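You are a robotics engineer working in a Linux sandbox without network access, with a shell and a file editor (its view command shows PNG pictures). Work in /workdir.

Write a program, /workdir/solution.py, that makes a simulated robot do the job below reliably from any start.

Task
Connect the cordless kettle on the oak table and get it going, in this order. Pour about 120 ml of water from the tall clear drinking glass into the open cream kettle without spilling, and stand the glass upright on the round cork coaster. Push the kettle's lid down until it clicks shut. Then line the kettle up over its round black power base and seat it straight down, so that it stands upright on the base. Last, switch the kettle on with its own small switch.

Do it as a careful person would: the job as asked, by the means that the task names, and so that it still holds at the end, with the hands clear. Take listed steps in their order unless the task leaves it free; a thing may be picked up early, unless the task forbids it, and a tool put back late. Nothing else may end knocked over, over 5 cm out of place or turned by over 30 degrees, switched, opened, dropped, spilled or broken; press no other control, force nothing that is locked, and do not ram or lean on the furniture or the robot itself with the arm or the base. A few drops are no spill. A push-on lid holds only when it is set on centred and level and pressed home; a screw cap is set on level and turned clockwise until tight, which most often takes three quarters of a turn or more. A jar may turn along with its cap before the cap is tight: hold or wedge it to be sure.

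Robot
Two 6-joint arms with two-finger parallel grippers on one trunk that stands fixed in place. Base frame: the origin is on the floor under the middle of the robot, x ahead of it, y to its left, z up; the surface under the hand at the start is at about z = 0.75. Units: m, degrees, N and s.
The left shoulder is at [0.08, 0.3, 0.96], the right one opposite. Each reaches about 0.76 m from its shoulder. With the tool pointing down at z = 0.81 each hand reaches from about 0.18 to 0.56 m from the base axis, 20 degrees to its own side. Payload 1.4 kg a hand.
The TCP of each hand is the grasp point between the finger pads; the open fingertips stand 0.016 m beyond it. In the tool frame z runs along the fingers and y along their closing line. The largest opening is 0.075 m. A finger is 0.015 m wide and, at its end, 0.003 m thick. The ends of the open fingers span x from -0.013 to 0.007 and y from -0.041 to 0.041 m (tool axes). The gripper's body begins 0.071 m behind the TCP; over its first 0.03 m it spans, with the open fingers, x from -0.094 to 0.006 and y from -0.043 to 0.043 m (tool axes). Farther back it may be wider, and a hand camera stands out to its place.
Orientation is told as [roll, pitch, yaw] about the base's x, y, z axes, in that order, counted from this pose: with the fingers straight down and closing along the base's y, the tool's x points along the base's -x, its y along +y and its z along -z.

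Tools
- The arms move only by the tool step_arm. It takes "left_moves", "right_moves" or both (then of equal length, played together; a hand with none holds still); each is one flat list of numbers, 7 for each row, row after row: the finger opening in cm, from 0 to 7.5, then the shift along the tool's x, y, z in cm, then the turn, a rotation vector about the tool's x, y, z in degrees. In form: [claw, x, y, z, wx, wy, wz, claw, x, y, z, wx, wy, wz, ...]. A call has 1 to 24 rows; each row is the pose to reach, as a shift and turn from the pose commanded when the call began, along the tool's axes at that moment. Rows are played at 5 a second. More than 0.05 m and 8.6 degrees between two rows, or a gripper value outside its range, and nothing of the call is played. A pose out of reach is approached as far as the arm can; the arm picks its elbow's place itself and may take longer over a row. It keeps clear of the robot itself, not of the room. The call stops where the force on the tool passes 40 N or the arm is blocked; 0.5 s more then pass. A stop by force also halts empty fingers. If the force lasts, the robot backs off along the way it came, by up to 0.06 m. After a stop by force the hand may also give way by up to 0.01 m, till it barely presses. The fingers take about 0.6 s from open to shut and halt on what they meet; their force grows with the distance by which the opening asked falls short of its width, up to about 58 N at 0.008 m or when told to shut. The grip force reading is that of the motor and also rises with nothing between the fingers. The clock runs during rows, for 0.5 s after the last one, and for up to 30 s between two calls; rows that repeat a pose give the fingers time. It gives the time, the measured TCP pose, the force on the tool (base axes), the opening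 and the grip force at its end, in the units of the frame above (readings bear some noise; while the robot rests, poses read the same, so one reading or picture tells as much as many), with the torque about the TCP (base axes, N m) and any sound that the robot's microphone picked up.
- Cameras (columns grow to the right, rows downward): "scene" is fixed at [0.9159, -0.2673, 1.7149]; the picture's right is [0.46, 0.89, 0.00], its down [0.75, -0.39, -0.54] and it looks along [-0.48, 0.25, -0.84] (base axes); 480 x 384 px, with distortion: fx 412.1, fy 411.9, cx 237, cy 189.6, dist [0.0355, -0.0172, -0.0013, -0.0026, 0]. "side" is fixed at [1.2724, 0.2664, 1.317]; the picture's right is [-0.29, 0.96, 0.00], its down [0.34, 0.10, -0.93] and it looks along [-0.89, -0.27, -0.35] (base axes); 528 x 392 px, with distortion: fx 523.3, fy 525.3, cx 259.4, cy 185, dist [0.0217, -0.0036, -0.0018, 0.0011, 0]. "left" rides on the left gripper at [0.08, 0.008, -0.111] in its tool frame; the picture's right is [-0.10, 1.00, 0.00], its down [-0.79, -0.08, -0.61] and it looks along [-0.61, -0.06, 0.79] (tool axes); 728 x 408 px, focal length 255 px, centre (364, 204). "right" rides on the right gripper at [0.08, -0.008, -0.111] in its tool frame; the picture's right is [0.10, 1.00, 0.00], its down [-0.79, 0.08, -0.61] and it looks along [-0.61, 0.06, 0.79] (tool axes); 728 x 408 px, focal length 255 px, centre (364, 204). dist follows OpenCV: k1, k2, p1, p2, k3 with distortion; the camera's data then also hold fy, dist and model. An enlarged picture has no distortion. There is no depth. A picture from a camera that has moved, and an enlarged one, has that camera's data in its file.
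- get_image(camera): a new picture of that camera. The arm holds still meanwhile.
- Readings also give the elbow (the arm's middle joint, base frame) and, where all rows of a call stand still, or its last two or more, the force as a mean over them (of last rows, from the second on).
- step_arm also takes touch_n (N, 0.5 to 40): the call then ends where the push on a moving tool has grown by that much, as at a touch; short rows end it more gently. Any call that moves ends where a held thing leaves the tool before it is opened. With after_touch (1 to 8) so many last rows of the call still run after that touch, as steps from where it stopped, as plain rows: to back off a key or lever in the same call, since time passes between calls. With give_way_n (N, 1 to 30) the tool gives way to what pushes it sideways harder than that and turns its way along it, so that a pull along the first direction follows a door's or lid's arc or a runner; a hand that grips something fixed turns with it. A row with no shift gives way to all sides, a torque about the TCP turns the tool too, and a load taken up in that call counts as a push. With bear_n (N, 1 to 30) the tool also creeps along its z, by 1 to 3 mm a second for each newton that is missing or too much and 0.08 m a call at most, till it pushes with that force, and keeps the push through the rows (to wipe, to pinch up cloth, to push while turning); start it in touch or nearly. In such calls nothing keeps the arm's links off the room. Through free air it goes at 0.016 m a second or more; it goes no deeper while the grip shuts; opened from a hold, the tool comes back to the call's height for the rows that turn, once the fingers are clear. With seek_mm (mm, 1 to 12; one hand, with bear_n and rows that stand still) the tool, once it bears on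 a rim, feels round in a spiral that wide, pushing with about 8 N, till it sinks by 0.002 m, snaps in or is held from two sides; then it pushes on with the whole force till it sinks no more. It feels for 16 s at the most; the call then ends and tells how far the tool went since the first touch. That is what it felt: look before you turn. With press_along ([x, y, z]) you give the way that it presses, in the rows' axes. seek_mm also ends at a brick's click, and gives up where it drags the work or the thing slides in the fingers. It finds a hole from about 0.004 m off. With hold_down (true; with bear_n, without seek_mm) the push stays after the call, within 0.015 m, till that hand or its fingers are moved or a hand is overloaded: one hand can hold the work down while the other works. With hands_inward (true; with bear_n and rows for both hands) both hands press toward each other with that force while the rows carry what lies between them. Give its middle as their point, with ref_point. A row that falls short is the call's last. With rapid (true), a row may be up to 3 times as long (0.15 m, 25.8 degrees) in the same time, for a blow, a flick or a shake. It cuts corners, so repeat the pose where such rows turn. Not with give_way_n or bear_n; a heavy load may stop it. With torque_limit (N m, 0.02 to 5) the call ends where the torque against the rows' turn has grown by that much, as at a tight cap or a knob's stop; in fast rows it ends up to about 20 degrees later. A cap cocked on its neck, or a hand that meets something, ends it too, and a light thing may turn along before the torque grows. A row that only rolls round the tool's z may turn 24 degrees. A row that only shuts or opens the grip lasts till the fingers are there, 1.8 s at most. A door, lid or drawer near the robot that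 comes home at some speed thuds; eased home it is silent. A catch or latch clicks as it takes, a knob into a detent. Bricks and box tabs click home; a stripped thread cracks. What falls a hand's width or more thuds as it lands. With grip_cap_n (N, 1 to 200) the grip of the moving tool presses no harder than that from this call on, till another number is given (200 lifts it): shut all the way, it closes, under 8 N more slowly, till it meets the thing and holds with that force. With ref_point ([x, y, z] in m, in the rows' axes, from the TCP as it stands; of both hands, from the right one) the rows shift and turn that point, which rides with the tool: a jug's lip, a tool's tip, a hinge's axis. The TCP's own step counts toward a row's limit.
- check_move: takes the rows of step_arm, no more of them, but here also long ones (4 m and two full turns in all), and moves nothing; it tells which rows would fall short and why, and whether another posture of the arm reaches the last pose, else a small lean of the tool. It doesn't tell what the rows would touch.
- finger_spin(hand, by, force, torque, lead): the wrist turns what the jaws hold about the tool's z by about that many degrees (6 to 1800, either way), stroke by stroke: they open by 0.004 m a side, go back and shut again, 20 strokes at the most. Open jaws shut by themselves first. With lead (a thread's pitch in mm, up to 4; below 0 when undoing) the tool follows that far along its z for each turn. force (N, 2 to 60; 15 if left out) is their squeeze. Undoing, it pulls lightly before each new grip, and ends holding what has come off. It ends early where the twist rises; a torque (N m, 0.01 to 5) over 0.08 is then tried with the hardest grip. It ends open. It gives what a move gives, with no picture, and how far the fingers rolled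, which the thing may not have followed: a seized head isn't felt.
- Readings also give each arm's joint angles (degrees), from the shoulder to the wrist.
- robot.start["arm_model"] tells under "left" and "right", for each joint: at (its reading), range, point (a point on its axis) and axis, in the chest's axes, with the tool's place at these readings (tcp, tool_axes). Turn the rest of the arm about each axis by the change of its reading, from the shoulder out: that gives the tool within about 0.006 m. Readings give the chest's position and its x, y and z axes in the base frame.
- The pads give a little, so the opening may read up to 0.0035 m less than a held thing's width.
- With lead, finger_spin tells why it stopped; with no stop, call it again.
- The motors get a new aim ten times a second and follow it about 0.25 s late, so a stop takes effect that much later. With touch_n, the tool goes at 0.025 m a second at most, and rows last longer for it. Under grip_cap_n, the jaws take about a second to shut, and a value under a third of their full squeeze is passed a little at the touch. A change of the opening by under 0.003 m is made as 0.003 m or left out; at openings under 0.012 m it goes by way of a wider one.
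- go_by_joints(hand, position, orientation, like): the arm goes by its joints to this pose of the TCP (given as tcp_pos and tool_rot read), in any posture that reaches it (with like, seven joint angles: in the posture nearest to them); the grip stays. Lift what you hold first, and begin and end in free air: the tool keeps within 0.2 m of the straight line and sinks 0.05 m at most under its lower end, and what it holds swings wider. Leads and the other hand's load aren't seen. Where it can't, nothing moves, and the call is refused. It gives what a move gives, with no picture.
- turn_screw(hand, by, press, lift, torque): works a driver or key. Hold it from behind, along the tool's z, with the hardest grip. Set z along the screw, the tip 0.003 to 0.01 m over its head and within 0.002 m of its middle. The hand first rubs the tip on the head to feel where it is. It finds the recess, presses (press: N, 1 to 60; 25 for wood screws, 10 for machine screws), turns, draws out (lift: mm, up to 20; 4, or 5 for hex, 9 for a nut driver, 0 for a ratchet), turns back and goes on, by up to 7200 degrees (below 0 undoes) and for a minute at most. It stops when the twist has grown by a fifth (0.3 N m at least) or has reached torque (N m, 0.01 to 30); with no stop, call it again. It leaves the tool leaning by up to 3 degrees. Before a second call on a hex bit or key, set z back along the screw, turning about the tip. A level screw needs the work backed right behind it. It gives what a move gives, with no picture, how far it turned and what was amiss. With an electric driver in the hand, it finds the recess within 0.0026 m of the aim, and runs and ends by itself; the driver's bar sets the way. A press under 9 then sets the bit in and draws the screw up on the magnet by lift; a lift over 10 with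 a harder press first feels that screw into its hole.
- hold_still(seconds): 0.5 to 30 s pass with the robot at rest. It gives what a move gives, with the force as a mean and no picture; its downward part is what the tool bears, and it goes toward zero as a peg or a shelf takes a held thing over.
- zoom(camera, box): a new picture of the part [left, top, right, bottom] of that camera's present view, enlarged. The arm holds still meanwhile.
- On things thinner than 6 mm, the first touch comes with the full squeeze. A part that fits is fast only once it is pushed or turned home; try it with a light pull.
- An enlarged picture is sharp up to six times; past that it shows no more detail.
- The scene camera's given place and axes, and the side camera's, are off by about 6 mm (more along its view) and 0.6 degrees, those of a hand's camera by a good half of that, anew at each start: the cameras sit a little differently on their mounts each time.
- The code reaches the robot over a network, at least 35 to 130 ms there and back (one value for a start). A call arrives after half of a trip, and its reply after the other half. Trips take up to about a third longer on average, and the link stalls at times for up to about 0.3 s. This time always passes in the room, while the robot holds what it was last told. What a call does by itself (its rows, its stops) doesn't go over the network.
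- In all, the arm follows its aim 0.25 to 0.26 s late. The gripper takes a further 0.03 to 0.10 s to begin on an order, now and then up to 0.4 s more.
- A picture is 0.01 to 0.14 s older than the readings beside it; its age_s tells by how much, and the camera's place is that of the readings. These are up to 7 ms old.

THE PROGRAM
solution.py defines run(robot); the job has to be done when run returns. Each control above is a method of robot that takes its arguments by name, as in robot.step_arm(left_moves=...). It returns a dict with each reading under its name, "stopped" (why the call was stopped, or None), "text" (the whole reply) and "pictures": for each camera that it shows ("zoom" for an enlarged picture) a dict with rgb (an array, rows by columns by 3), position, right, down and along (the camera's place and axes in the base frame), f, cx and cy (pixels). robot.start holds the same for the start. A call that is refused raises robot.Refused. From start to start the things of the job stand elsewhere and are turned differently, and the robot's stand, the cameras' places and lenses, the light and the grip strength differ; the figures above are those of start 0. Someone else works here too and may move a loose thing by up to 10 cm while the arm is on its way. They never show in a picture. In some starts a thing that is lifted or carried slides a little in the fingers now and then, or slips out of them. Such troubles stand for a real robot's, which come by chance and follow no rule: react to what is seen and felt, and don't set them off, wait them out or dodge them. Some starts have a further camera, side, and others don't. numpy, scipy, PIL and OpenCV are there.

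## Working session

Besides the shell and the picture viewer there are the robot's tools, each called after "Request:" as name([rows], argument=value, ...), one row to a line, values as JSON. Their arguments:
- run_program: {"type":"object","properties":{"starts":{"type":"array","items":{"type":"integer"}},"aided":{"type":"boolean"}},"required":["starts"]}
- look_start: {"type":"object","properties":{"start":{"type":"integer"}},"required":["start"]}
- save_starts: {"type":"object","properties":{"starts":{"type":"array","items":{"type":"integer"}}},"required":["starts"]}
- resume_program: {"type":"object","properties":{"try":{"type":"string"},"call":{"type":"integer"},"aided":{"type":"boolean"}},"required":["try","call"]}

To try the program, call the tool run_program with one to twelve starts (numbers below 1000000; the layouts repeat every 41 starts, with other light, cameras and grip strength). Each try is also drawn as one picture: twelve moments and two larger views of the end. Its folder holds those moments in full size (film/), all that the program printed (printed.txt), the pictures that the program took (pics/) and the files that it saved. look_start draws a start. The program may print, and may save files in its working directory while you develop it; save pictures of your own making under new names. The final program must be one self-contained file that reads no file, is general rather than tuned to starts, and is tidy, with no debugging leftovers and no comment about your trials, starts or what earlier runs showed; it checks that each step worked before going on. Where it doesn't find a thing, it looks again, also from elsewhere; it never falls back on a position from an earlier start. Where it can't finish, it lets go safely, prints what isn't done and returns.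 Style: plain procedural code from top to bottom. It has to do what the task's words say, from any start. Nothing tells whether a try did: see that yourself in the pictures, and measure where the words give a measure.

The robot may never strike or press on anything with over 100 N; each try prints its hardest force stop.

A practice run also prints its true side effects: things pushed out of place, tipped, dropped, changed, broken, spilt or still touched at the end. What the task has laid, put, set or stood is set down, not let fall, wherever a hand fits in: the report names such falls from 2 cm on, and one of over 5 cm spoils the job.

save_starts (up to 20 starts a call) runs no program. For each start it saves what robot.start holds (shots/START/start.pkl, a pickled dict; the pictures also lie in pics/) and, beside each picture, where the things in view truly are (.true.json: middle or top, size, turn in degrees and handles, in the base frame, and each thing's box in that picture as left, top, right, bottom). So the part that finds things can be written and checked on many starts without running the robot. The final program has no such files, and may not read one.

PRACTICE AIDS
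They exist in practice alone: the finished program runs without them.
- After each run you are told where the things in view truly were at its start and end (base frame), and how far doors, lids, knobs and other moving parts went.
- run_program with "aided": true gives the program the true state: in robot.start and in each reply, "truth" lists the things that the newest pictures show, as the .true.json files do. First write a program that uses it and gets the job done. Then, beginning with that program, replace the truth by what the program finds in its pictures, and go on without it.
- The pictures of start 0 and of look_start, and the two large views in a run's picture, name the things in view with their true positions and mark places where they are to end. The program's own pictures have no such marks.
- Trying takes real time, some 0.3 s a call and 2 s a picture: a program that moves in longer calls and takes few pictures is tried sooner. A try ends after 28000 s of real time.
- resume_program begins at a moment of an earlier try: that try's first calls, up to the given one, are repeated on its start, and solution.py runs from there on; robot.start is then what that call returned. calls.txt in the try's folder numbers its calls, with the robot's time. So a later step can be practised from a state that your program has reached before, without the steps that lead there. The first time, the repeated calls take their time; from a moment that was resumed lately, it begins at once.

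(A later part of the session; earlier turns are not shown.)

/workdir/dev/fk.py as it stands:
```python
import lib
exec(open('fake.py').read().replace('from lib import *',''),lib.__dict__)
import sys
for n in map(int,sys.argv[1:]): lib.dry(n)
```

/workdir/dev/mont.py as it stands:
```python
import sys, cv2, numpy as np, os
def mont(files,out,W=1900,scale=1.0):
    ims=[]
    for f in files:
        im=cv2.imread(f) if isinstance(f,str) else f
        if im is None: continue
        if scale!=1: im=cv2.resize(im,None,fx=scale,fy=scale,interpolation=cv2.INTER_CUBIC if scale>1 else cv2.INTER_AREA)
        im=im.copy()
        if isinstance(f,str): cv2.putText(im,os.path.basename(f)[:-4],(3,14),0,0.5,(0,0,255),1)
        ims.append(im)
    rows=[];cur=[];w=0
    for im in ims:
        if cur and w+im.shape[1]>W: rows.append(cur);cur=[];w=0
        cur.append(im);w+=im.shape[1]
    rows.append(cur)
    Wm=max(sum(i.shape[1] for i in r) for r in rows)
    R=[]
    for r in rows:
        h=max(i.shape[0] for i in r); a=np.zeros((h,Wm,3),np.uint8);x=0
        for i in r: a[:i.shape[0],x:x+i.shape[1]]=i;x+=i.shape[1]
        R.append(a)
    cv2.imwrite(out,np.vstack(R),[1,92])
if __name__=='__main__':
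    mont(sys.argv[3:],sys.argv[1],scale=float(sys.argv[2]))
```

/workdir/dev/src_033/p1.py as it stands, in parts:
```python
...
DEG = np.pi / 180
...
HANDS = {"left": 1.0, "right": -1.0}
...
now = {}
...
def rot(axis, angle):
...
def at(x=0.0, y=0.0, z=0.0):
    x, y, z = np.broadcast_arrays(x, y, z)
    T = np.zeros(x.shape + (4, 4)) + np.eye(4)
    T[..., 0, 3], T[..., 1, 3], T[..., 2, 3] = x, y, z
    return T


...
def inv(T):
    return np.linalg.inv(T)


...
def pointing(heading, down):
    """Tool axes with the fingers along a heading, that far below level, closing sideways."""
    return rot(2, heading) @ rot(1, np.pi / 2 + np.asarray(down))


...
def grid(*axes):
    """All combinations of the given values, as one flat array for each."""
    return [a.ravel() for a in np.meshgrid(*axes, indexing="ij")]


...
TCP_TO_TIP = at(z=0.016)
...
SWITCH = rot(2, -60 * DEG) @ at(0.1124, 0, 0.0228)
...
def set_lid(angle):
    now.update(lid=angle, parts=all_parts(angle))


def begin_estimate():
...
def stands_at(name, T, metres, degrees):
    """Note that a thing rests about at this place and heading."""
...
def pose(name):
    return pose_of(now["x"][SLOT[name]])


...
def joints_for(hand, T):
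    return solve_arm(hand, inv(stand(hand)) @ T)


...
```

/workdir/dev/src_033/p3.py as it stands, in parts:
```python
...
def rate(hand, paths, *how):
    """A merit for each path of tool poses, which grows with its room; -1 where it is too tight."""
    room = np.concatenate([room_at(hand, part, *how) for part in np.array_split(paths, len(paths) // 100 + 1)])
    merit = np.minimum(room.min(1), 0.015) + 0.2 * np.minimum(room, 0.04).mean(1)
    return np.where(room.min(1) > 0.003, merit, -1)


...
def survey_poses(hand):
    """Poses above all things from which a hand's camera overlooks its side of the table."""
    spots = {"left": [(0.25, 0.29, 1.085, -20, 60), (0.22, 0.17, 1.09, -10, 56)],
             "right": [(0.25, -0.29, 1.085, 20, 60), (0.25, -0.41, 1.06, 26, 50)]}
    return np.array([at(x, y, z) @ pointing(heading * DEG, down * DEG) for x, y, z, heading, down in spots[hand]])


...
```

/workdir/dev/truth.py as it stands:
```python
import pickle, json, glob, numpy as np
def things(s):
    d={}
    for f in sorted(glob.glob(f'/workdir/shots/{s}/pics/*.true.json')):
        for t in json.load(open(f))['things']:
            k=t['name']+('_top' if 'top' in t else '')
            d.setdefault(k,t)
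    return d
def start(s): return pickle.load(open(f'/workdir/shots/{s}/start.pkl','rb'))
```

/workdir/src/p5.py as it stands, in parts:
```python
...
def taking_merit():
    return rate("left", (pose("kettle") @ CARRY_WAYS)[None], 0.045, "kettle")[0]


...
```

```bash
cd /workdir; cat dev/lib.py dev/show.py dev/fall.sh; cat dev/fall.py 2>/dev/null | head -80; ls dev
```

```text
import sys,glob; sys.path.insert(0,'/workdir/dev')
from truth import things,start
from mont import mont
for f in sorted(glob.glob('/workdir/src/p[0-9].py')): exec(compile(open(f).read(),f,'exec'))
import pickle,time
np.set_printoptions(precision=3,suppress=True,linewidth=200)
TN={'kettle':'kettle','base':'kettle base','coaster':'coaster','glass':'tall glass','bowl':'sugar bowl'}
def tpose(th,name):
    t=th[TN[name]]; T=at(*t['centre'][:2],t['foot_top_z'][0])
    return T@rot(2,t['yaw']*DEG)@at(-0.0315) if name=='kettle' else T
def draw(view,names=None,scale=1):
    im=view['rgb'].astype(np.uint8)[:,:,::-1].copy(); im[view['free']==0]=im[view['free']==0]//2+np.array([60,0,0],np.uint8)
    im=cv2.resize(im,None,fx=scale,fy=scale,interpolation=cv2.INTER_CUBIC)
    for n in (now['known'] if names is None else names):
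        uv,nn,s,_,_=trace(view,n)
        if len(uv)<2: continue
        sc,fr=[a[0] for a in edge_scores(view,uv[None],nn,s,1.2)]
        for u,c,f in zip(uv,sc,fr):
            if f: cv2.circle(im,tuple(np.round(((u+.5)*scale-.5)*16).astype(int)),18,(0,255,0) if c>0.4 else (0,0,255),-1,shift=4)
    return im
def load(run,s='*'):
    f=glob.glob('/workdir/runs/%03d_start%s/log.pkl'%(run,s))[0]; log=pickle.load(open(f,'rb')); rep=None
    for l in log:
        if 'left_tcp_pos' in l['r']: rep=l['r']
        l['reply']=rep
    return log
def pic(p): return dict(p,rgb=cv2.imdecode(np.frombuffer(p['rgb'],np.uint8),1))
def view_of(l,c=None):
    now['reply']=l['reply']; k=c or list(l['r']['pictures'])[0]
    return make_view(c or l['kw']['camera'],pic(l['r']['pictures'][k]))
def bgr(v): return v['rgb'].astype(np.uint8)[:,:,::-1].copy()

def runs(run): return sorted(int(f.split('start')[1].split('/')[0]) for f in glob.glob('/workdir/runs/%03d_start*/log.pkl'%run))
def err(th,n,T):
    E=inv(tpose(th,n))@T; return np.linalg.norm(E[:2,3])*1000,six_of(E)[5]/DEG
from lib import *
def recall(log,i,after=True):
    l=log[i]; now['reply']=l['reply']; begin_estimate(); st=l['state']
    now.update(x=st['x'].copy(),P=st['P'].copy(),known=set(st['known']),held=st.get('held'),shaken=None); set_lid(st['lid']); return view_of(l)
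def shot(log,i,names,w=480,fit=True,plain=False):
    v=recall(log,i); m=[take_in(v,n) if fit else support(v,n) for n in names if n in now['known']]
    im=bgr(v) if plain else draw(v,[n for n in names if n in now['known']]); im=cv2.resize(im,None,fx=w/im.shape[1],fy=w/im.shape[1],interpolation=cv2.INTER_AREA)
    cv2.putText(im,'#%d %s %s'%(i,v['camera'],np.round(m,2)),(4,14),0,0.5,(0,255,255),1); return im
if __name__=='__main__':
    ims=[]
    for a in sys.argv[2:]:
        r,s,names,calls=a.split(':'); log=load(int(r),s)
        ims+=[shot(log,int(i),[n for n in names.split(',') if n],int(sys.argv[1]),plain=not names) for i in calls.split(',')]
    mont(ims,'../v/a.jpg')
#!/bin/bash
cd /workdir/dev; export OMP_NUM_THREADS=1 OPENBLAS_NUM_THREADS=1
(python fk.py $(seq 0 19) > ../v/f1.txt 2>&1 &  python fk.py $(seq 20 39) > ../v/f2.txt 2>&1; wait); cat ../v/f1.txt ../v/f2.txt | sed 's/\[122 ml.\] //; s/ calls.*//' | cut -c1-200
Da.pkl
Db.pkl
an2.py
an3.py
an4.py
blk.py
bodyfit.py
bodyfit2.py
cal0.py
e1.py
e10.py
e11.py
e12.py
e13.py
e14.py
e15.py
e16.py
e17.py
e18.py
e19.py
e2.py
e20.py
e21.py
e22.py
e23.py
e3.py
e4.py
e5.py
e6.py
e7.py
e8.py
e9.py
ed.py
err0.pkl
expo.py
fake.py
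fall.sh
final_033.py
fit.pkl
fitshape.py
fk.py
harness.py
kin.py
lagm.py
lib.py
lv.py
lvset.py
lvtest.py
lvtest2.py
mk.sh
mont.py
o1.txt
o2.txt
plan0.py
plan0c.py
s1.py
shape.py
show.py
src_033
st1.py
st2.py
st3.py
st4.py
st5.py
t1.py
t2.py
t3.py
t4.py
t5.py
t6.py
t7.py
t8.py
t9.py
t_lag.py
t_lean.py
t_lev.py
t_lev2.py
t_rim.py
t_rim0.py
t_slid.py
t_slide.py
ta.py
tb.py
tc.py
td.py
te.py
tf.py
tg.py
th.py
ti.py
tj.py
tk.py
tl.py
tm.py
tn.py
to.py
tp.py
tq.py
tr.py
truth.py
ts.py
tt.py
tu.py
tv.py
tw.py
tx.py
ty.py
tz.py
u1.py
u2.py
u3.py
u4.py
vis0.py
why.py
x_block.py
x_body.py
x_drop.py
x_drop2.py
x_false.py
x_mix.py
x_sw.py
xcal.py
xload.py
xmove.py
```

```bash
cd /workdir; cat src/p1.py; cat dev/fk.py
```

```text
"""Fill the kettle from the glass, shut its lid, seat it on its base and switch it on.

Lengths are in metres and angles in radians, unless a name or comment says otherwise.
Poses are 4 x 4 matrices in the base frame; most helpers take whole arrays of them.
"""
import cv2
import numpy as np
from scipy.sparse.csgraph import dijkstra
from scipy.spatial import ConvexHull
from scipy.spatial.transform import Rotation

DEG = np.pi / 180
TABLE = 0.75
HANDS = {"left": 1.0, "right": -1.0}

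# What the program knows at the moment: the robot, its last reply and the estimates.
now = {}


# ---------------------------------------------------------------- geometry

def unit(v):
    return v / np.maximum(np.linalg.norm(v, axis=-1, keepdims=True), 1e-12)


def wrap(angle):
    return (angle + np.pi) % (2 * np.pi) - np.pi


def rot(axis, angle):
    angle = np.asarray(angle, float)
    i, j = (axis + 1) % 3, (axis + 2) % 3
    T = np.zeros(angle.shape + (4, 4)) + np.eye(4)
    T[..., i, i] = T[..., j, j] = np.cos(angle)
    T[..., j, i], T[..., i, j] = np.sin(angle), -np.sin(angle)
    return T


def at(x=0.0, y=0.0, z=0.0):
    x, y, z = np.broadcast_arrays(x, y, z)
    T = np.zeros(x.shape + (4, 4)) + np.eye(4)
    T[..., 0, 3], T[..., 1, 3], T[..., 2, 3] = x, y, z
    return T


def pose_of(six):
    """Poses from x, y, z and the turns about x, y and z."""
    x, y, z, a, b, c = np.moveaxis(six, -1, 0)
    return at(x, y, z) @ rot(0, a) @ rot(1, b) @ rot(2, c)


def six_of(T):
    return np.r_[T[:3, 3], Rotation.from_matrix(T[:3, :3]).as_euler("XYZ")]


def inv(T):
    return np.linalg.inv(T)


def place(T, points):
    return points @ np.swapaxes(T[..., :3, :3], -1, -2) + T[..., None, :3, 3]


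def pointing(heading, down):
    """Tool axes with the fingers along a heading, that far below level, closing sideways."""
    return rot(2, heading) @ rot(1, np.pi / 2 + np.asarray(down))


def yaw_of(T):
    return np.arctan2(T[..., 1, 0], T[..., 0, 0])


def tilt_of(T):
    return np.arccos(np.clip(T[..., 2, 2], -1, 1))


def apart(A, B):
    """The level distance between two poses."""
    return np.linalg.norm(A[..., :2, 3] - B[..., :2, 3], axis=-1)


def unlike(A, B):
    """How much two upright poses differ in place and heading, as a length."""
    return apart(A, B) + 0.1 * abs(wrap(yaw_of(A) - yaw_of(B)))


def turn_between(A, B):
    return Rotation.from_matrix(A[:3, :3].T @ B[:3, :3]).as_rotvec()


def line(A, B, step=0.02, angle=5 * DEG):
    """Evenly spaced poses after A, up to B."""
    turn, shift = turn_between(A, B), B[:3, 3] - A[:3, 3]
    count = int(max(np.linalg.norm(shift) / step, np.linalg.norm(turn) / angle)) + 1
    t = np.arange(1, count + 1)[:, None] / count
    poses = at(*(A[:3, 3] + t * shift).T)
    poses[:, :3, :3] = A[:3, :3] @ Rotation.from_rotvec(t * turn).as_matrix()
    return poses


def grid(*axes):
    """All combinations of the given values, as one flat array for each."""
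    return [a.ravel() for a in np.meshgrid(*axes, indexing="ij")]


def rings(*radii_and_heights, count=48):
    a = np.arange(count) * 2 * np.pi / count
    return np.vstack([np.c_[r * np.cos(a), r * np.sin(a), z + 0 * a] for r, z in radii_and_heights])


# ---------------------------------------------------------------- the arms

UPPER_ARM, FOREARM, FOREARM_BEND, WRIST = 0.264, 0.25224, 13.76 * DEG, 0.074
WRIST_TO_TCP = at(0.0442, 0, 0.1664)
TCP_TO_TIP = at(z=0.016)
LOWEST = np.array([-120, -85, 28, -85, -83, -114]) * DEG
HIGHEST = np.array([120, 115, 171, 85, 83, 114]) * DEG
STIFFNESS = np.array([80, 80, 80, 10, 10, 10.0])  # N m per radian


def arm_root(hand):
    return at(0.06, 0.3 * HANDS[hand], 0.96)


def links(hand, q):
    """Upper arm, forearm, wrist link and TCP for swing, lift, elbow, pitch, side and roll."""
    swing, lift, elbow, pitch, side, roll = np.moveaxis(q, -1, 0)
    upper = arm_root(hand) @ rot(2, swing) @ at(0.02) @ rot(1, lift)
    fore = upper @ at(z=UPPER_ARM) @ rot(1, elbow - FOREARM_BEND)
    wrist = fore @ at(z=FOREARM) @ rot(1, pitch + FOREARM_BEND)
    return upper, fore, wrist, wrist @ at(z=WRIST) @ rot(0, -side) @ rot(2, roll) @ WRIST_TO_TCP


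def solve_arm(hand, T):
    """The elbow-up joint angles for a pose of the TCP; out of reach, the elbow is straight."""
    T = inv(arm_root(hand)) @ T @ inv(WRIST_TO_TCP)
    swing = np.arctan2(T[..., 1, 3], T[..., 0, 3])
    T = rot(2, -swing) @ T
    side = np.arcsin(np.clip(T[..., 1, 2], -1, 1))
    slope = np.arctan2(T[..., 0, 2], T[..., 2, 2])
    rest = rot(0, side) @ rot(1, -slope) @ T
    out, up = T[..., 0, 3] - 0.02 - WRIST * np.sin(slope), T[..., 2, 3] - WRIST * np.cos(slope)
    cosine = (out ** 2 + up ** 2 - UPPER_ARM ** 2 - FOREARM ** 2) / (2 * UPPER_ARM * FOREARM)
    bend = np.arccos(np.clip(cosine, -1, 1))
    lift = np.arctan2(out, up) - np.arctan2(FOREARM * np.sin(bend), UPPER_ARM + FOREARM * np.cos(bend))
    elbow, roll = bend + FOREARM_BEND, np.arctan2(rest[..., 1, 0], rest[..., 0, 0])
    return np.stack([swing, lift, elbow, wrap(slope - lift - elbow), side, roll], -1)


def joint_room(q):
    return np.minimum(q - LOWEST, HIGHEST - q).min(-1)


def read_joints(hand):
    q, s = np.radians(now["reply"][hand + "_joint angles"]), HANDS[hand]
    return np.array([-s * q[0], q[1], q[3], q[4], s * (q[5] - np.pi / 2), -s * q[6]])


def read_opening(hand):
    return now["reply"][hand + "_grip_width"]


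def sag_per_newton(hand, q, centre):
    """How far the soft joints give way to a weight that hangs at a point of the tool."""
    upper, fore, wrist, tool = links(hand, q)
    hub = wrist @ at(z=WRIST)
    weight = place(tool, centre[None])[..., 0, :]
    joints = [(upper, upper[..., :3, 1]), (fore, fore[..., :3, 1]), (wrist, wrist[..., :3, 1]),
              (hub, -wrist[..., :3, 0]), (hub, tool[..., :3, 2])]
    torques = [np.sum(axis * np.cross(weight - T[..., :3, 3], [0, 0, -1]), -1) for T, axis in joints]
    return np.stack([0 * torques[0]] + torques, -1) / STIFFNESS


# Balls (x, y, z, radius) that cover the gripper and the links, each in its own frame.
PALM = np.c_[np.array(grid(np.linspace(-0.091, 0.003, 5), np.linspace(-0.045, 0.045, 4), [-0.074, -0.095])).T,
             np.full(40, 0.004)]
HAND_BACK = np.array([(-0.044, 0, z, 0.032) for z in (-0.12, -0.145, -0.17)]
                     + [(x, 0, -0.118, 0.008) for x in (0.01, 0.035, 0.06)] + [(0.087, 0, -0.119, 0.022)])
LINK_BALLS = [np.array([(0, 0, z, 0.05) for z in (0.03, 0.09, 0.15, 0.21, 0.264)]),
              np.array([(0, 0, z, 0.04) for z in (0.05, 0.1, 0.15, 0.2, 0.25)]),
              np.array([(0, 0, 0.04, 0.035), (-0.06, 0, 0.074, 0.035)])]
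# Cuts through a finger: z, least x, greatest x, thickness.
FINGER_CUTS = [(0.016, -0.008, 0.006, 0.003), (0.0, -0.02, 0.008, 0.005), (-0.02, -0.033, 0.01, 0.01),
               (-0.04, -0.05, 0.012, 0.016), (-0.055, -0.07, 0.013, 0.02), (-0.067, -0.094, 0.014, 0.022)]
# The outline of a fingertip from the hand's camera: along its inner side, round its end and back.
FINGER_EDGE = np.array([(-0.029, 0, -0.021), (-0.0155, 0, 0.0045), (-0.0045, 0, 0.0155), (0.006, 0.0005, 0.016),
                        (0.006, 0.0023, 0.0158), (0.006, 0.0056, 0), (0.006, 0.0089, -0.015)])
CAMERA_SPOT = np.array([0.08, 0, -0.111])
WIDEST = 0.075


def finger_points(opening, side):
    return np.array([(x, side * (opening / 2 + y), z) for z, low, high, thick in FINGER_CUTS
                     for x in np.linspace(low, high, int((high - low) / 0.03) + 2) for y in (0, thick)])


def arm_balls(hand, q):
    """Centres and radii of the balls that cover an arm, without its fingers."""
    groups = LINK_BALLS + [np.vstack([HAND_BACK, PALM])]
    centres = [place(stand(hand) @ T, balls[:, :3]) for T, balls in zip(links(hand, q), groups)]
    return np.concatenate(centres, -2), np.vstack(groups)[:, 3]


# ---------------------------------------------------------------- the things

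# Each thing's origin is the middle of its foot. The kettle's x points to its handle.
GLASS_RADIUS, GLASS_HEIGHT, BORE, GLASS_FLOOR = 0.03, 0.176, 0.0281, 0.01
COASTER_HEIGHT = 0.006
BASE_RADIUS, BASE_SEAT, BASE_RIM = 0.0895, 0.017, 0.023
KETTLE_RADIUS, KETTLE_HEIGHT = 0.078, 0.196
KETTLE_PROFILE = [(0.078, 0.0169), (0.078, 0.028), (0.0771, 0.04), (0.0724, 0.085), (0.0605, 0.19)]
HANDLE_PATH = np.array([(0.06, 0, 0.1782), (0.09, 0, 0.18), (0.105, 0, 0.1782), (0.1155, 0, 0.1695),
                        (0.1221, 0, 0.151), (0.1265, 0, 0.079), (0.1235, 0, 0.06), (0.114, 0, 0.0485),
                        (0.097, 0, 0.0418), (0.075, 0, 0.0372)])
HANDLE_RADIUS = 0.0112
LID_OPEN = 81.8 * DEG
SWITCH = rot(2, -60 * DEG) @ at(0.1124, 0, 0.0228)

# How a part looks. Those from CLEAR on hide nothing; a mark is a dark spot, such as the open mouth.
DARK, CREAM, CORK, WHITE, CLEAR, RIM, MARK, GREY = range(8)


def lid_pose(angle):
    return at(0.062, 0, 0.199) @ rot(1, angle) @ at(-0.062, 0, -0.199)


def part(points, shade):
    """A convex part: its corners, its face planes and its shade."""
    planes = np.unique(ConvexHull(points, qhull_options="QJ").equations.round(4), axis=0)
    return points, planes, shade


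def kettle_parts(lid):
    ball = HANDLE_RADIUS * rings(*[(np.cos(a), np.sin(a)) for a in np.arange(-3, 4) * 0.45], count=14)
    cover = rings((0.0585, 0.199), (0.0585, 0.2015), (0.0523, 0.1924))
    cover[:, 0] = np.maximum(cover[:, 0], -0.0419)
    knob = rings((0.01, 0.2173), (0.01, 0.2259), count=12) - [0.0129, 0, 0]
    paddle = np.array(grid([-0.0133, 0.0133], [-0.012, 0.012], [-0.0022, 0.0022])).T
    parts = [part(rings(*KETTLE_PROFILE), CREAM), part(rings((0.0775, 0.0024), (0.0785, 0.0169)), DARK),
             part(place(lid_pose(lid), cover), DARK), part(place(lid_pose(lid), knob), DARK),
             part(place(SWITCH, paddle), DARK)]
    parts += [part(np.vstack([a + ball, b + ball]), DARK) for a, b in zip(HANDLE_PATH, HANDLE_PATH[1:])]
    return parts + [part(rings((0.055, 0.196), (0.055, 0.1962)), MARK)] * (lid > 0)


def all_parts(lid):
    bowl = rings((0.025, 0.0), (0.041, 0.017), (0.0445, 0.032), (0.0425, 0.046), (0.039, 0.064), (0.018, 0.075))
    return {"kettle": kettle_parts(lid),
            "base": [part(rings((0.0902, 0.0026), (BASE_RADIUS, BASE_RIM)), DARK)],
            "coaster": [part(rings((0.05, 0.0005), (0.05, COASTER_HEIGHT)), CORK)],
            "glass": [part(rings((0.0295, 0.002), (0.0295, 0.17)), CLEAR),
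                      part(rings((0.029, 0.1755), (0.029, GLASS_HEIGHT)), RIM)],
            "bowl": [part(bowl, WHITE)]}


# ---------------------------------------------------------------- the estimate

# One Gaussian estimate holds the errors of the arms (joint zeros, footing, camera mount), those
# of the fixed cameras, the error of the present picture alone, and the poses of the things.
THINGS = ["kettle", "base", "coaster", "glass", "bowl"]
SLOT = {"left": slice(0, 18), "right": slice(18, 36)}
SLOT.update({name: slice(36 + 6 * i, 42 + 6 * i) for i, name in enumerate(["scene", "side", "shake"] + THINGS)})
SIZE = SLOT[THINGS[-1]].stop


def spread(metres, degrees):
    return np.r_[np.broadcast_to(metres, 3), np.broadcast_to(degrees, 3) * DEG]


def forget(name, value, sigma):
    """Replace one block of the estimate by a value that is only known that well."""
    slot = SLOT[name]
    now["x"][slot] = value
    now["P"][slot, :] = now["P"][:, slot] = 0
    now["P"][slot, slot] = np.diag(np.square(sigma) + 1e-12)


def loosen(name, sigma):
    now["P"] = now["P"].copy()
    now["P"][SLOT[name], SLOT[name]] += np.diag(np.square(sigma))


def snapshot():
    return now["x"].copy(), now["P"].copy()


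def restore(kept):
    now.update(x=kept[0].copy(), P=kept[1].copy(), shaken=None)


def set_lid(angle):
    now.update(lid=angle, parts=all_parts(angle))


def begin_estimate():
    now.update(x=np.zeros(SIZE), P=np.eye(SIZE) * 1e-12, known=set(), shaken=None)
    set_lid(LID_OPEN)
    for hand in HANDS:
        forget(hand, 0, np.r_[np.array([1.2, 1.2, 1.2, 3, 3, 3]) * DEG, spread(0.007, 0.7), spread(0.003, 0.35)])
    for camera in ("scene", "side"):
        forget(camera, 0, spread([0.006, 0.006, 0.012], 0.5))


def resting(name, x, y, yaw):
    """The poses that a thing takes when it is left at these places: on the table, or on what lies there."""
    T = at(x, y, TABLE)
    if name == "glass" and "coaster" in now["known"]:
        T = T @ at(z=COASTER_HEIGHT * (apart(T, pose("coaster")) < 0.045))
    if name == "kettle" and "base" in now["known"]:
        dx, dy = x - pose("base")[0, 3], y - pose("base")[1, 3]
        past_rim, away = np.hypot(dx, dy) - BASE_RADIUS, np.arctan2(dy, dx)
        lean = np.arctan2(BASE_RIM, past_rim + KETTLE_RADIUS) * (past_rim > 0) * (past_rim < KETTLE_RADIUS)
        height = np.where(past_rim > 0, KETTLE_RADIUS * np.sin(lean), BASE_SEAT + 0.002)
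        T = T @ at(z=height) @ rot(2, away) @ rot(1, lean) @ rot(2, -away)
    return T @ rot(2, yaw)


def touches_base(T):
    return "base" in now["known"] and apart(T, pose("base")) < BASE_RADIUS + KETTLE_RADIUS + 0.005


def stands_at(name, T, metres, degrees):
    """Note that a thing rests about at this place and heading."""
    T = resting(name, T[0, 3], T[1, 3], yaw_of(T))
    sigma = spread([metres, metres, 0], [0, 0, degrees if name == "kettle" else 0])
    if name == "kettle" and touches_base(T):
        sigma += spread([0, 0, 0.003], [2.5, 2.5, 0]) * (1 + 5 * tilt_of(T))
    forget(name, six_of(T), sigma)
    now["known"].add(name)


def pose(name):
    return pose_of(now["x"][SLOT[name]])


def stand(hand, x=None):
    """The small pose by which the whole arm is out of place."""
    errors = (now["x"] if x is None else x)[..., SLOT[hand]]
    return arm_root(hand) @ pose_of(errors[..., 6:12]) @ inv(arm_root(hand))


def joint_zeros(hand):
    return now["x"][SLOT[hand]][:6]


def true_joints(hand):
    return read_joints(hand) + joint_zeros(hand)


def tool_at(hand, q):
    return stand(hand) @ links(hand, q)[3]


def joints_for(hand, T):
    return solve_arm(hand, inv(stand(hand)) @ T)


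def tool_pose(hand):
    return tool_at(hand, true_joints(hand))

import lib
exec(open('fake.py').read().replace('from lib import *',''),lib.__dict__)
import sys
for n in map(int,sys.argv[1:]): lib.dry(n)
```

```bash
cd /workdir/dev; cat truth.py; cat > t_sw.py <<'E'
from lib import *
def setup(b,yaw):
    s=start(0); now.update(robot=None,reply=s,wall=max(0.475,b[1]+0.165),held=None,shunned={h:[] for h in HANDS}); begin_estimate(); set_lid(0.0)
    now['reply']=dict(s)
    q=joints_for('right',survey_poses('right')[0]); S=-1
    now['reply']['right_joint angles']=np.degrees([-S*q[0],q[1],0,q[2],q[3],S*q[4]+np.pi/2,-S*q[5]])
    stands_at('base',at(*b),0.001,1); stands_at('kettle',at(*b)@rot(2,yaw*DEG),0.001,1)
def sw(asides,downs,rolls=(0,),ups=(0.05,0.02,0)):
    aside,down,roll=grid(np.array(asides)*DEG,np.array(downs)*DEG,np.array(rolls)*DEG)
    tips=SWITCH@at(0.004,0,0.003+np.array(ups))@(pointing(np.pi+aside,down)@rot(2,roll))[:,None]
    m=rate('left',pose('kettle')@tips@inv(TCP_TO_TIP),0.0,'kettle'); i=m.argmax()
    return m[i],aside[i]/DEG,down[i]/DEG,roll[i]/DEG
if __name__=='__main__':
    B=np.array([things(n)['kettle base']['centre'][:2] for n in range(41)])
    print(B[np.argsort(B[:,0])].round(3).tolist())
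    for b in [(0.398,0.327),(0.36,0.33),(0.36,0.25),(0.42,0.25),(0.45,0.3),(0.55,0.3),(0.6,0.25)]:
        print(b)
        for yaw in range(170,261,10):
            setup(b,yaw); 
            print(' ',yaw,'take %.0f'%(1000*taking_merit()),'old %.0f'%(1000*sw(range(-60,61,15),[35,45,55])[0]),'wide %s'%(np.array(sw(range(-90,91,15),[25,35,45,55,65,75]))*[1000,1,1,1]).round(),'roll %s'%(np.array(sw(range(-90,91,15),[25,35,45,55,65,75],[-40,-20,0,20,40]))*[1000,1,1,1]).round())
E
python t_sw.py
```

```text
import pickle, json, glob, numpy as np
def things(s):
    d={}
    for f in sorted(glob.glob(f'/workdir/shots/{s}/pics/*.true.json')):
        for t in json.load(open(f))['things']:
            k=t['name']+('_top' if 'top' in t else '')
            d.setdefault(k,t)
    return d
def start(s): return pickle.load(open(f'/workdir/shots/{s}/start.pkl','rb'))Traceback (most recent call last):
  File "/workdir/dev/t_sw.py", line 14, in <module>
    B=np.array([things(n)['kettle base']['centre'][:2] for n in range(41)])
                ~~~~~~~~~^^^^^^^^^^^^^^^
KeyError: 'kettle base'
```

```bash
cd /workdir/dev; sed -i "s/for n in range(41)\])/for n in range(41) if 'kettle base' in things(n)])/" t_sw.py; python t_sw.py
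```

```text
[[0.371, 0.207], [0.381, 0.411], [0.39, 0.251], [0.398, 0.327], [0.398, 0.276], [0.409, 0.366], [0.424, 0.23], [0.428, 0.279], [0.431, 0.411], [0.431, 0.411], [0.431, 0.361], [0.431, 0.411], [0.434, 0.288], [0.44, 0.246], [0.44, 0.253], [0.443, 0.325], [0.452, 0.348], [0.453, 0.382], [0.458, 0.318], [0.473, 0.271], [0.481, 0.361], [0.484, 0.281], [0.486, 0.306], [0.491, 0.348], [0.495, 0.259], [0.498, 0.28], [0.503, 0.34], [0.51, 0.313], [0.512, 0.257], [0.516, 0.254], [0.519, 0.401], [0.524, 0.286], [0.531, 0.311], [0.531, 0.311], [0.535, 0.26], [0.538, 0.299], [0.544, 0.295], [0.545, 0.313], [0.549, 0.238], [0.602, 0.279]]
(0.398, 0.327)
  170 take 21 old -1000 wide [-1000.   -90.    25.     0.] roll [-1000.   -90.    25.   -40.]
  180 take 16 old -1000 wide [-1000.   -90.    25.     0.] roll [-1000.   -90.    25.   -40.]
  190 take 17 old -1000 wide [-1000.   -90.    25.     0.] roll [-1000.   -90.    25.   -40.]
  200 take 21 old -1000 wide [-1000.   -90.    25.     0.] roll [ 18.  90.  45. -20.]
  210 take 21 old -1000 wide [-1000.   -90.    25.     0.] roll [ 20.  75.  55. -20.]
  220 take 21 old -1000 wide [ 7. 75. 35.  0.] roll [ 21.  60.  55. -40.]
  230 take 21 old -1000 wide [-1000.   -90.    25.     0.] roll [ 21.  60.  55. -40.]
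  240 take 21 old 16 wide [16. 60. 35.  0.] roll [ 22.  60.  55. -40.]
  250 take -1000 old 20 wide [20. 60. 35.  0.] roll [ 22.  45.  55. -40.]
  260 take -1000 old 21 wide [21. 45. 35.  0.] roll [ 22.  30.  55. -40.]
(0.36, 0.33)
  170 take 11 old -1000 wide [-1000.   -90.    25.     0.] roll [-1000.   -90.    25.   -40.]
  180 take -1000 old -1000 wide [-1000.   -90.    25.     0.] roll [-1000.   -90.    25.   -40.]
  190 take -1000 old -1000 wide [-1000.   -90.    25.     0.] roll [  7.  90.  55. -20.]
  200 take -1000 old -1000 wide [-1000.   -90.    25.     0.] roll [ 11.  90.  55. -20.]
  210 take 21 old -1000 wide [-1000.   -90.    25.     0.] roll [ 14.  60.  65. -40.]
  220 take 21 old -1000 wide [-1000.   -90.    25.     0.] roll [ 19.  45.  75. -40.]
  230 take 21 old -1000 wide [-1000.   -90.    25.     0.] roll [ 16.  45.  75. -40.]
  240 take 20 old -1000 wide [-1000.   -90.    25.     0.] roll [ 14.  60.  65. -40.]
  250 take -1000 old 4 wide [ 4. 60. 45.  0.] roll [ 16.  60.  55. -20.]
  260 take -1000 old -1000 wide [-1000.   -90.    25.     0.] roll [ 19. -45.  75.  40.]
(0.36, 0.25)
  170 take -1000 old -1000 wide [-1000.   -90.    25.     0.] roll [ 7. 45. 55. 20.]
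  180 take -1000 old -1000 wide [-1000.   -90.    25.     0.] roll [  6.  60.  65. -20.]
  190 take 20 old -1000 wide [ 5.  0. 65.  0.] roll [ 13.  60.  65. -40.]
  200 take 21 old -1000 wide [-1000.   -90.    25.     0.] roll [ 16.  60.  75. -40.]
  210 take 21 old -1000 wide [-1000.   -90.    25.     0.] roll [ 19.  45.  75. -40.]
  220 take 21 old 7 wide [  7. -60.  45.   0.] roll [ 18. -45.  55.  20.]
  230 take 10 old 4 wide [  7. -75.  45.   0.] roll [ 17. -60.  65.  40.]
  240 take -1000 old -1000 wide [  8. -75.  35.   0.] roll [ 17. -75.  55.  20.]
  250 take -1000 old -1000 wide [  8. -90.  35.   0.] roll [ 19. -90.  45.  20.]
  260 take -1000 old -1000 wide [  7. -90.  35.   0.] roll [ 19. -45.  75.  40.]
(0.42, 0.25)
  170 take 21 old 11 wide [19. 75. 35.  0.] roll [19. 75. 35.  0.]
  180 take 21 old 14 wide [14. 60. 45.  0.] roll [19. 45. 45. 20.]
  190 take 21 old 16 wide [16. 15. 55.  0.] roll [ 20.  75.  45. -20.]
  200 take 21 old 20 wide [20.  0. 55.  0.] roll [ 21.  60.  55. -40.]
  210 take 21 old 20 wide [ 20. -15.  55.   0.] roll [ 22.  60.  55. -40.]
  220 take 21 old 19 wide [ 19. -30.  45.   0.] roll [ 22.  60.  55. -40.]
  230 take 21 old 20 wide [ 20. -45.  35.   0.] roll [ 22.  45.  55. -40.]
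  240 take -1000 old 21 wide [ 21. -60.  35.   0.] roll [ 22. -45.  55.  40.]
  250 take -1000 old 20 wide [20. 45. 35.  0.] roll [ 22. -45.  55.  40.]
  260 take -1000 old 19 wide [19. 30. 45.  0.] roll [ 22. -60.  55.  40.]
(0.45, 0.3)
  170 take 21 old -1000 wide [-1000.   -90.    25.     0.] roll [-1000.   -90.    25.   -40.]
  180 take 21 old -1000 wide [-1000.   -90.    25.     0.] roll [ 4. 75. 35. 20.]
  190 take 21 old -1000 wide [16. 75. 35.  0.] roll [16. 75. 35.  0.]
  200 take 21 old 16 wide [19. 75. 35.  0.] roll [19. 75. 35.  0.]
  210 take 21 old 15 wide [19. 75. 35.  0.] roll [ 20.  75.  45. -20.]
  220 take 21 old 21 wide [21. 60. 35.  0.] roll [ 22.  60.  45. -20.]
  230 take 21 old 21 wide [21. 60. 35.  0.] roll [ 22.  45.  55. -40.]
  240 take 20 old 21 wide [21. 45. 35.  0.] roll [ 22.  30.  55. -40.]
  250 take -1000 old 22 wide [22. 45. 35.  0.] roll [ 22.  30.  55. -40.]
  260 take -1000 old 22 wide [22. 30. 35.  0.] roll [ 23.  15.  45. -20.]
(0.55, 0.3)
  170 take 21 old -1000 wide [-1000.   -90.    25.     0.] roll [-1000.   -90.    25.   -40.]
  180 take 21 old -1000 wide [-1000.   -90.    25.     0.] roll [ 4. 75. 35. 20.]
  190 take 21 old -1000 wide [16. 75. 35.  0.] roll [16. 75. 35.  0.]
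  200 take 21 old 21 wide [21. 60. 35.  0.] roll [21. 60. 35.  0.]
  210 take 21 old 22 wide [22. 45. 35.  0.] roll [22. 45. 35.  0.]
  220 take 21 old 22 wide [22. 30. 35.  0.] roll [22. 30. 35. 20.]
  230 take 21 old 23 wide [23.  0. 45.  0.] roll [23.  0. 45.  0.]
  240 take 15 old 23 wide [23.  0. 45.  0.] roll [23.  0. 45.  0.]
  250 take -1000 old 23 wide [23.  0. 45.  0.] roll [23.  0. 45.  0.]
  260 take -1000 old 23 wide [23.  0. 45.  0.] roll [23.  0. 45.  0.]
(0.6, 0.25)
  170 take 21 old 11 wide [19. 75. 35.  0.] roll [19. 75. 35.  0.]
  180 take 21 old 21 wide [21. 60. 35.  0.] roll [21. 60. 35.  0.]
  190 take 21 old 22 wide [22. 45. 35.  0.] roll [22. 45. 35.  0.]
  200 take 21 old 22 wide [22. 30. 35.  0.] roll [ 22.  45.  35. -20.]
  210 take 21 old 23 wide [23. 15. 45.  0.] roll [23. 15. 45.  0.]
  220 take 21 old 23 wide [23.  0. 45.  0.] roll [23.  0. 45.  0.]
  230 take 14 old 23 wide [23.  0. 45.  0.] roll [23.  0. 45.  0.]
  240 take -1000 old 23 wide [23.  0. 45.  0.] roll [23.  0. 45.  0.]
  250 take -1000 old 23 wide [23.  0. 45.  0.] roll [23.  0. 45.  0.]
  260 take -1000 old 23 wide [23.  0. 45.  0.] roll [23.  0. 45.  0.]
```

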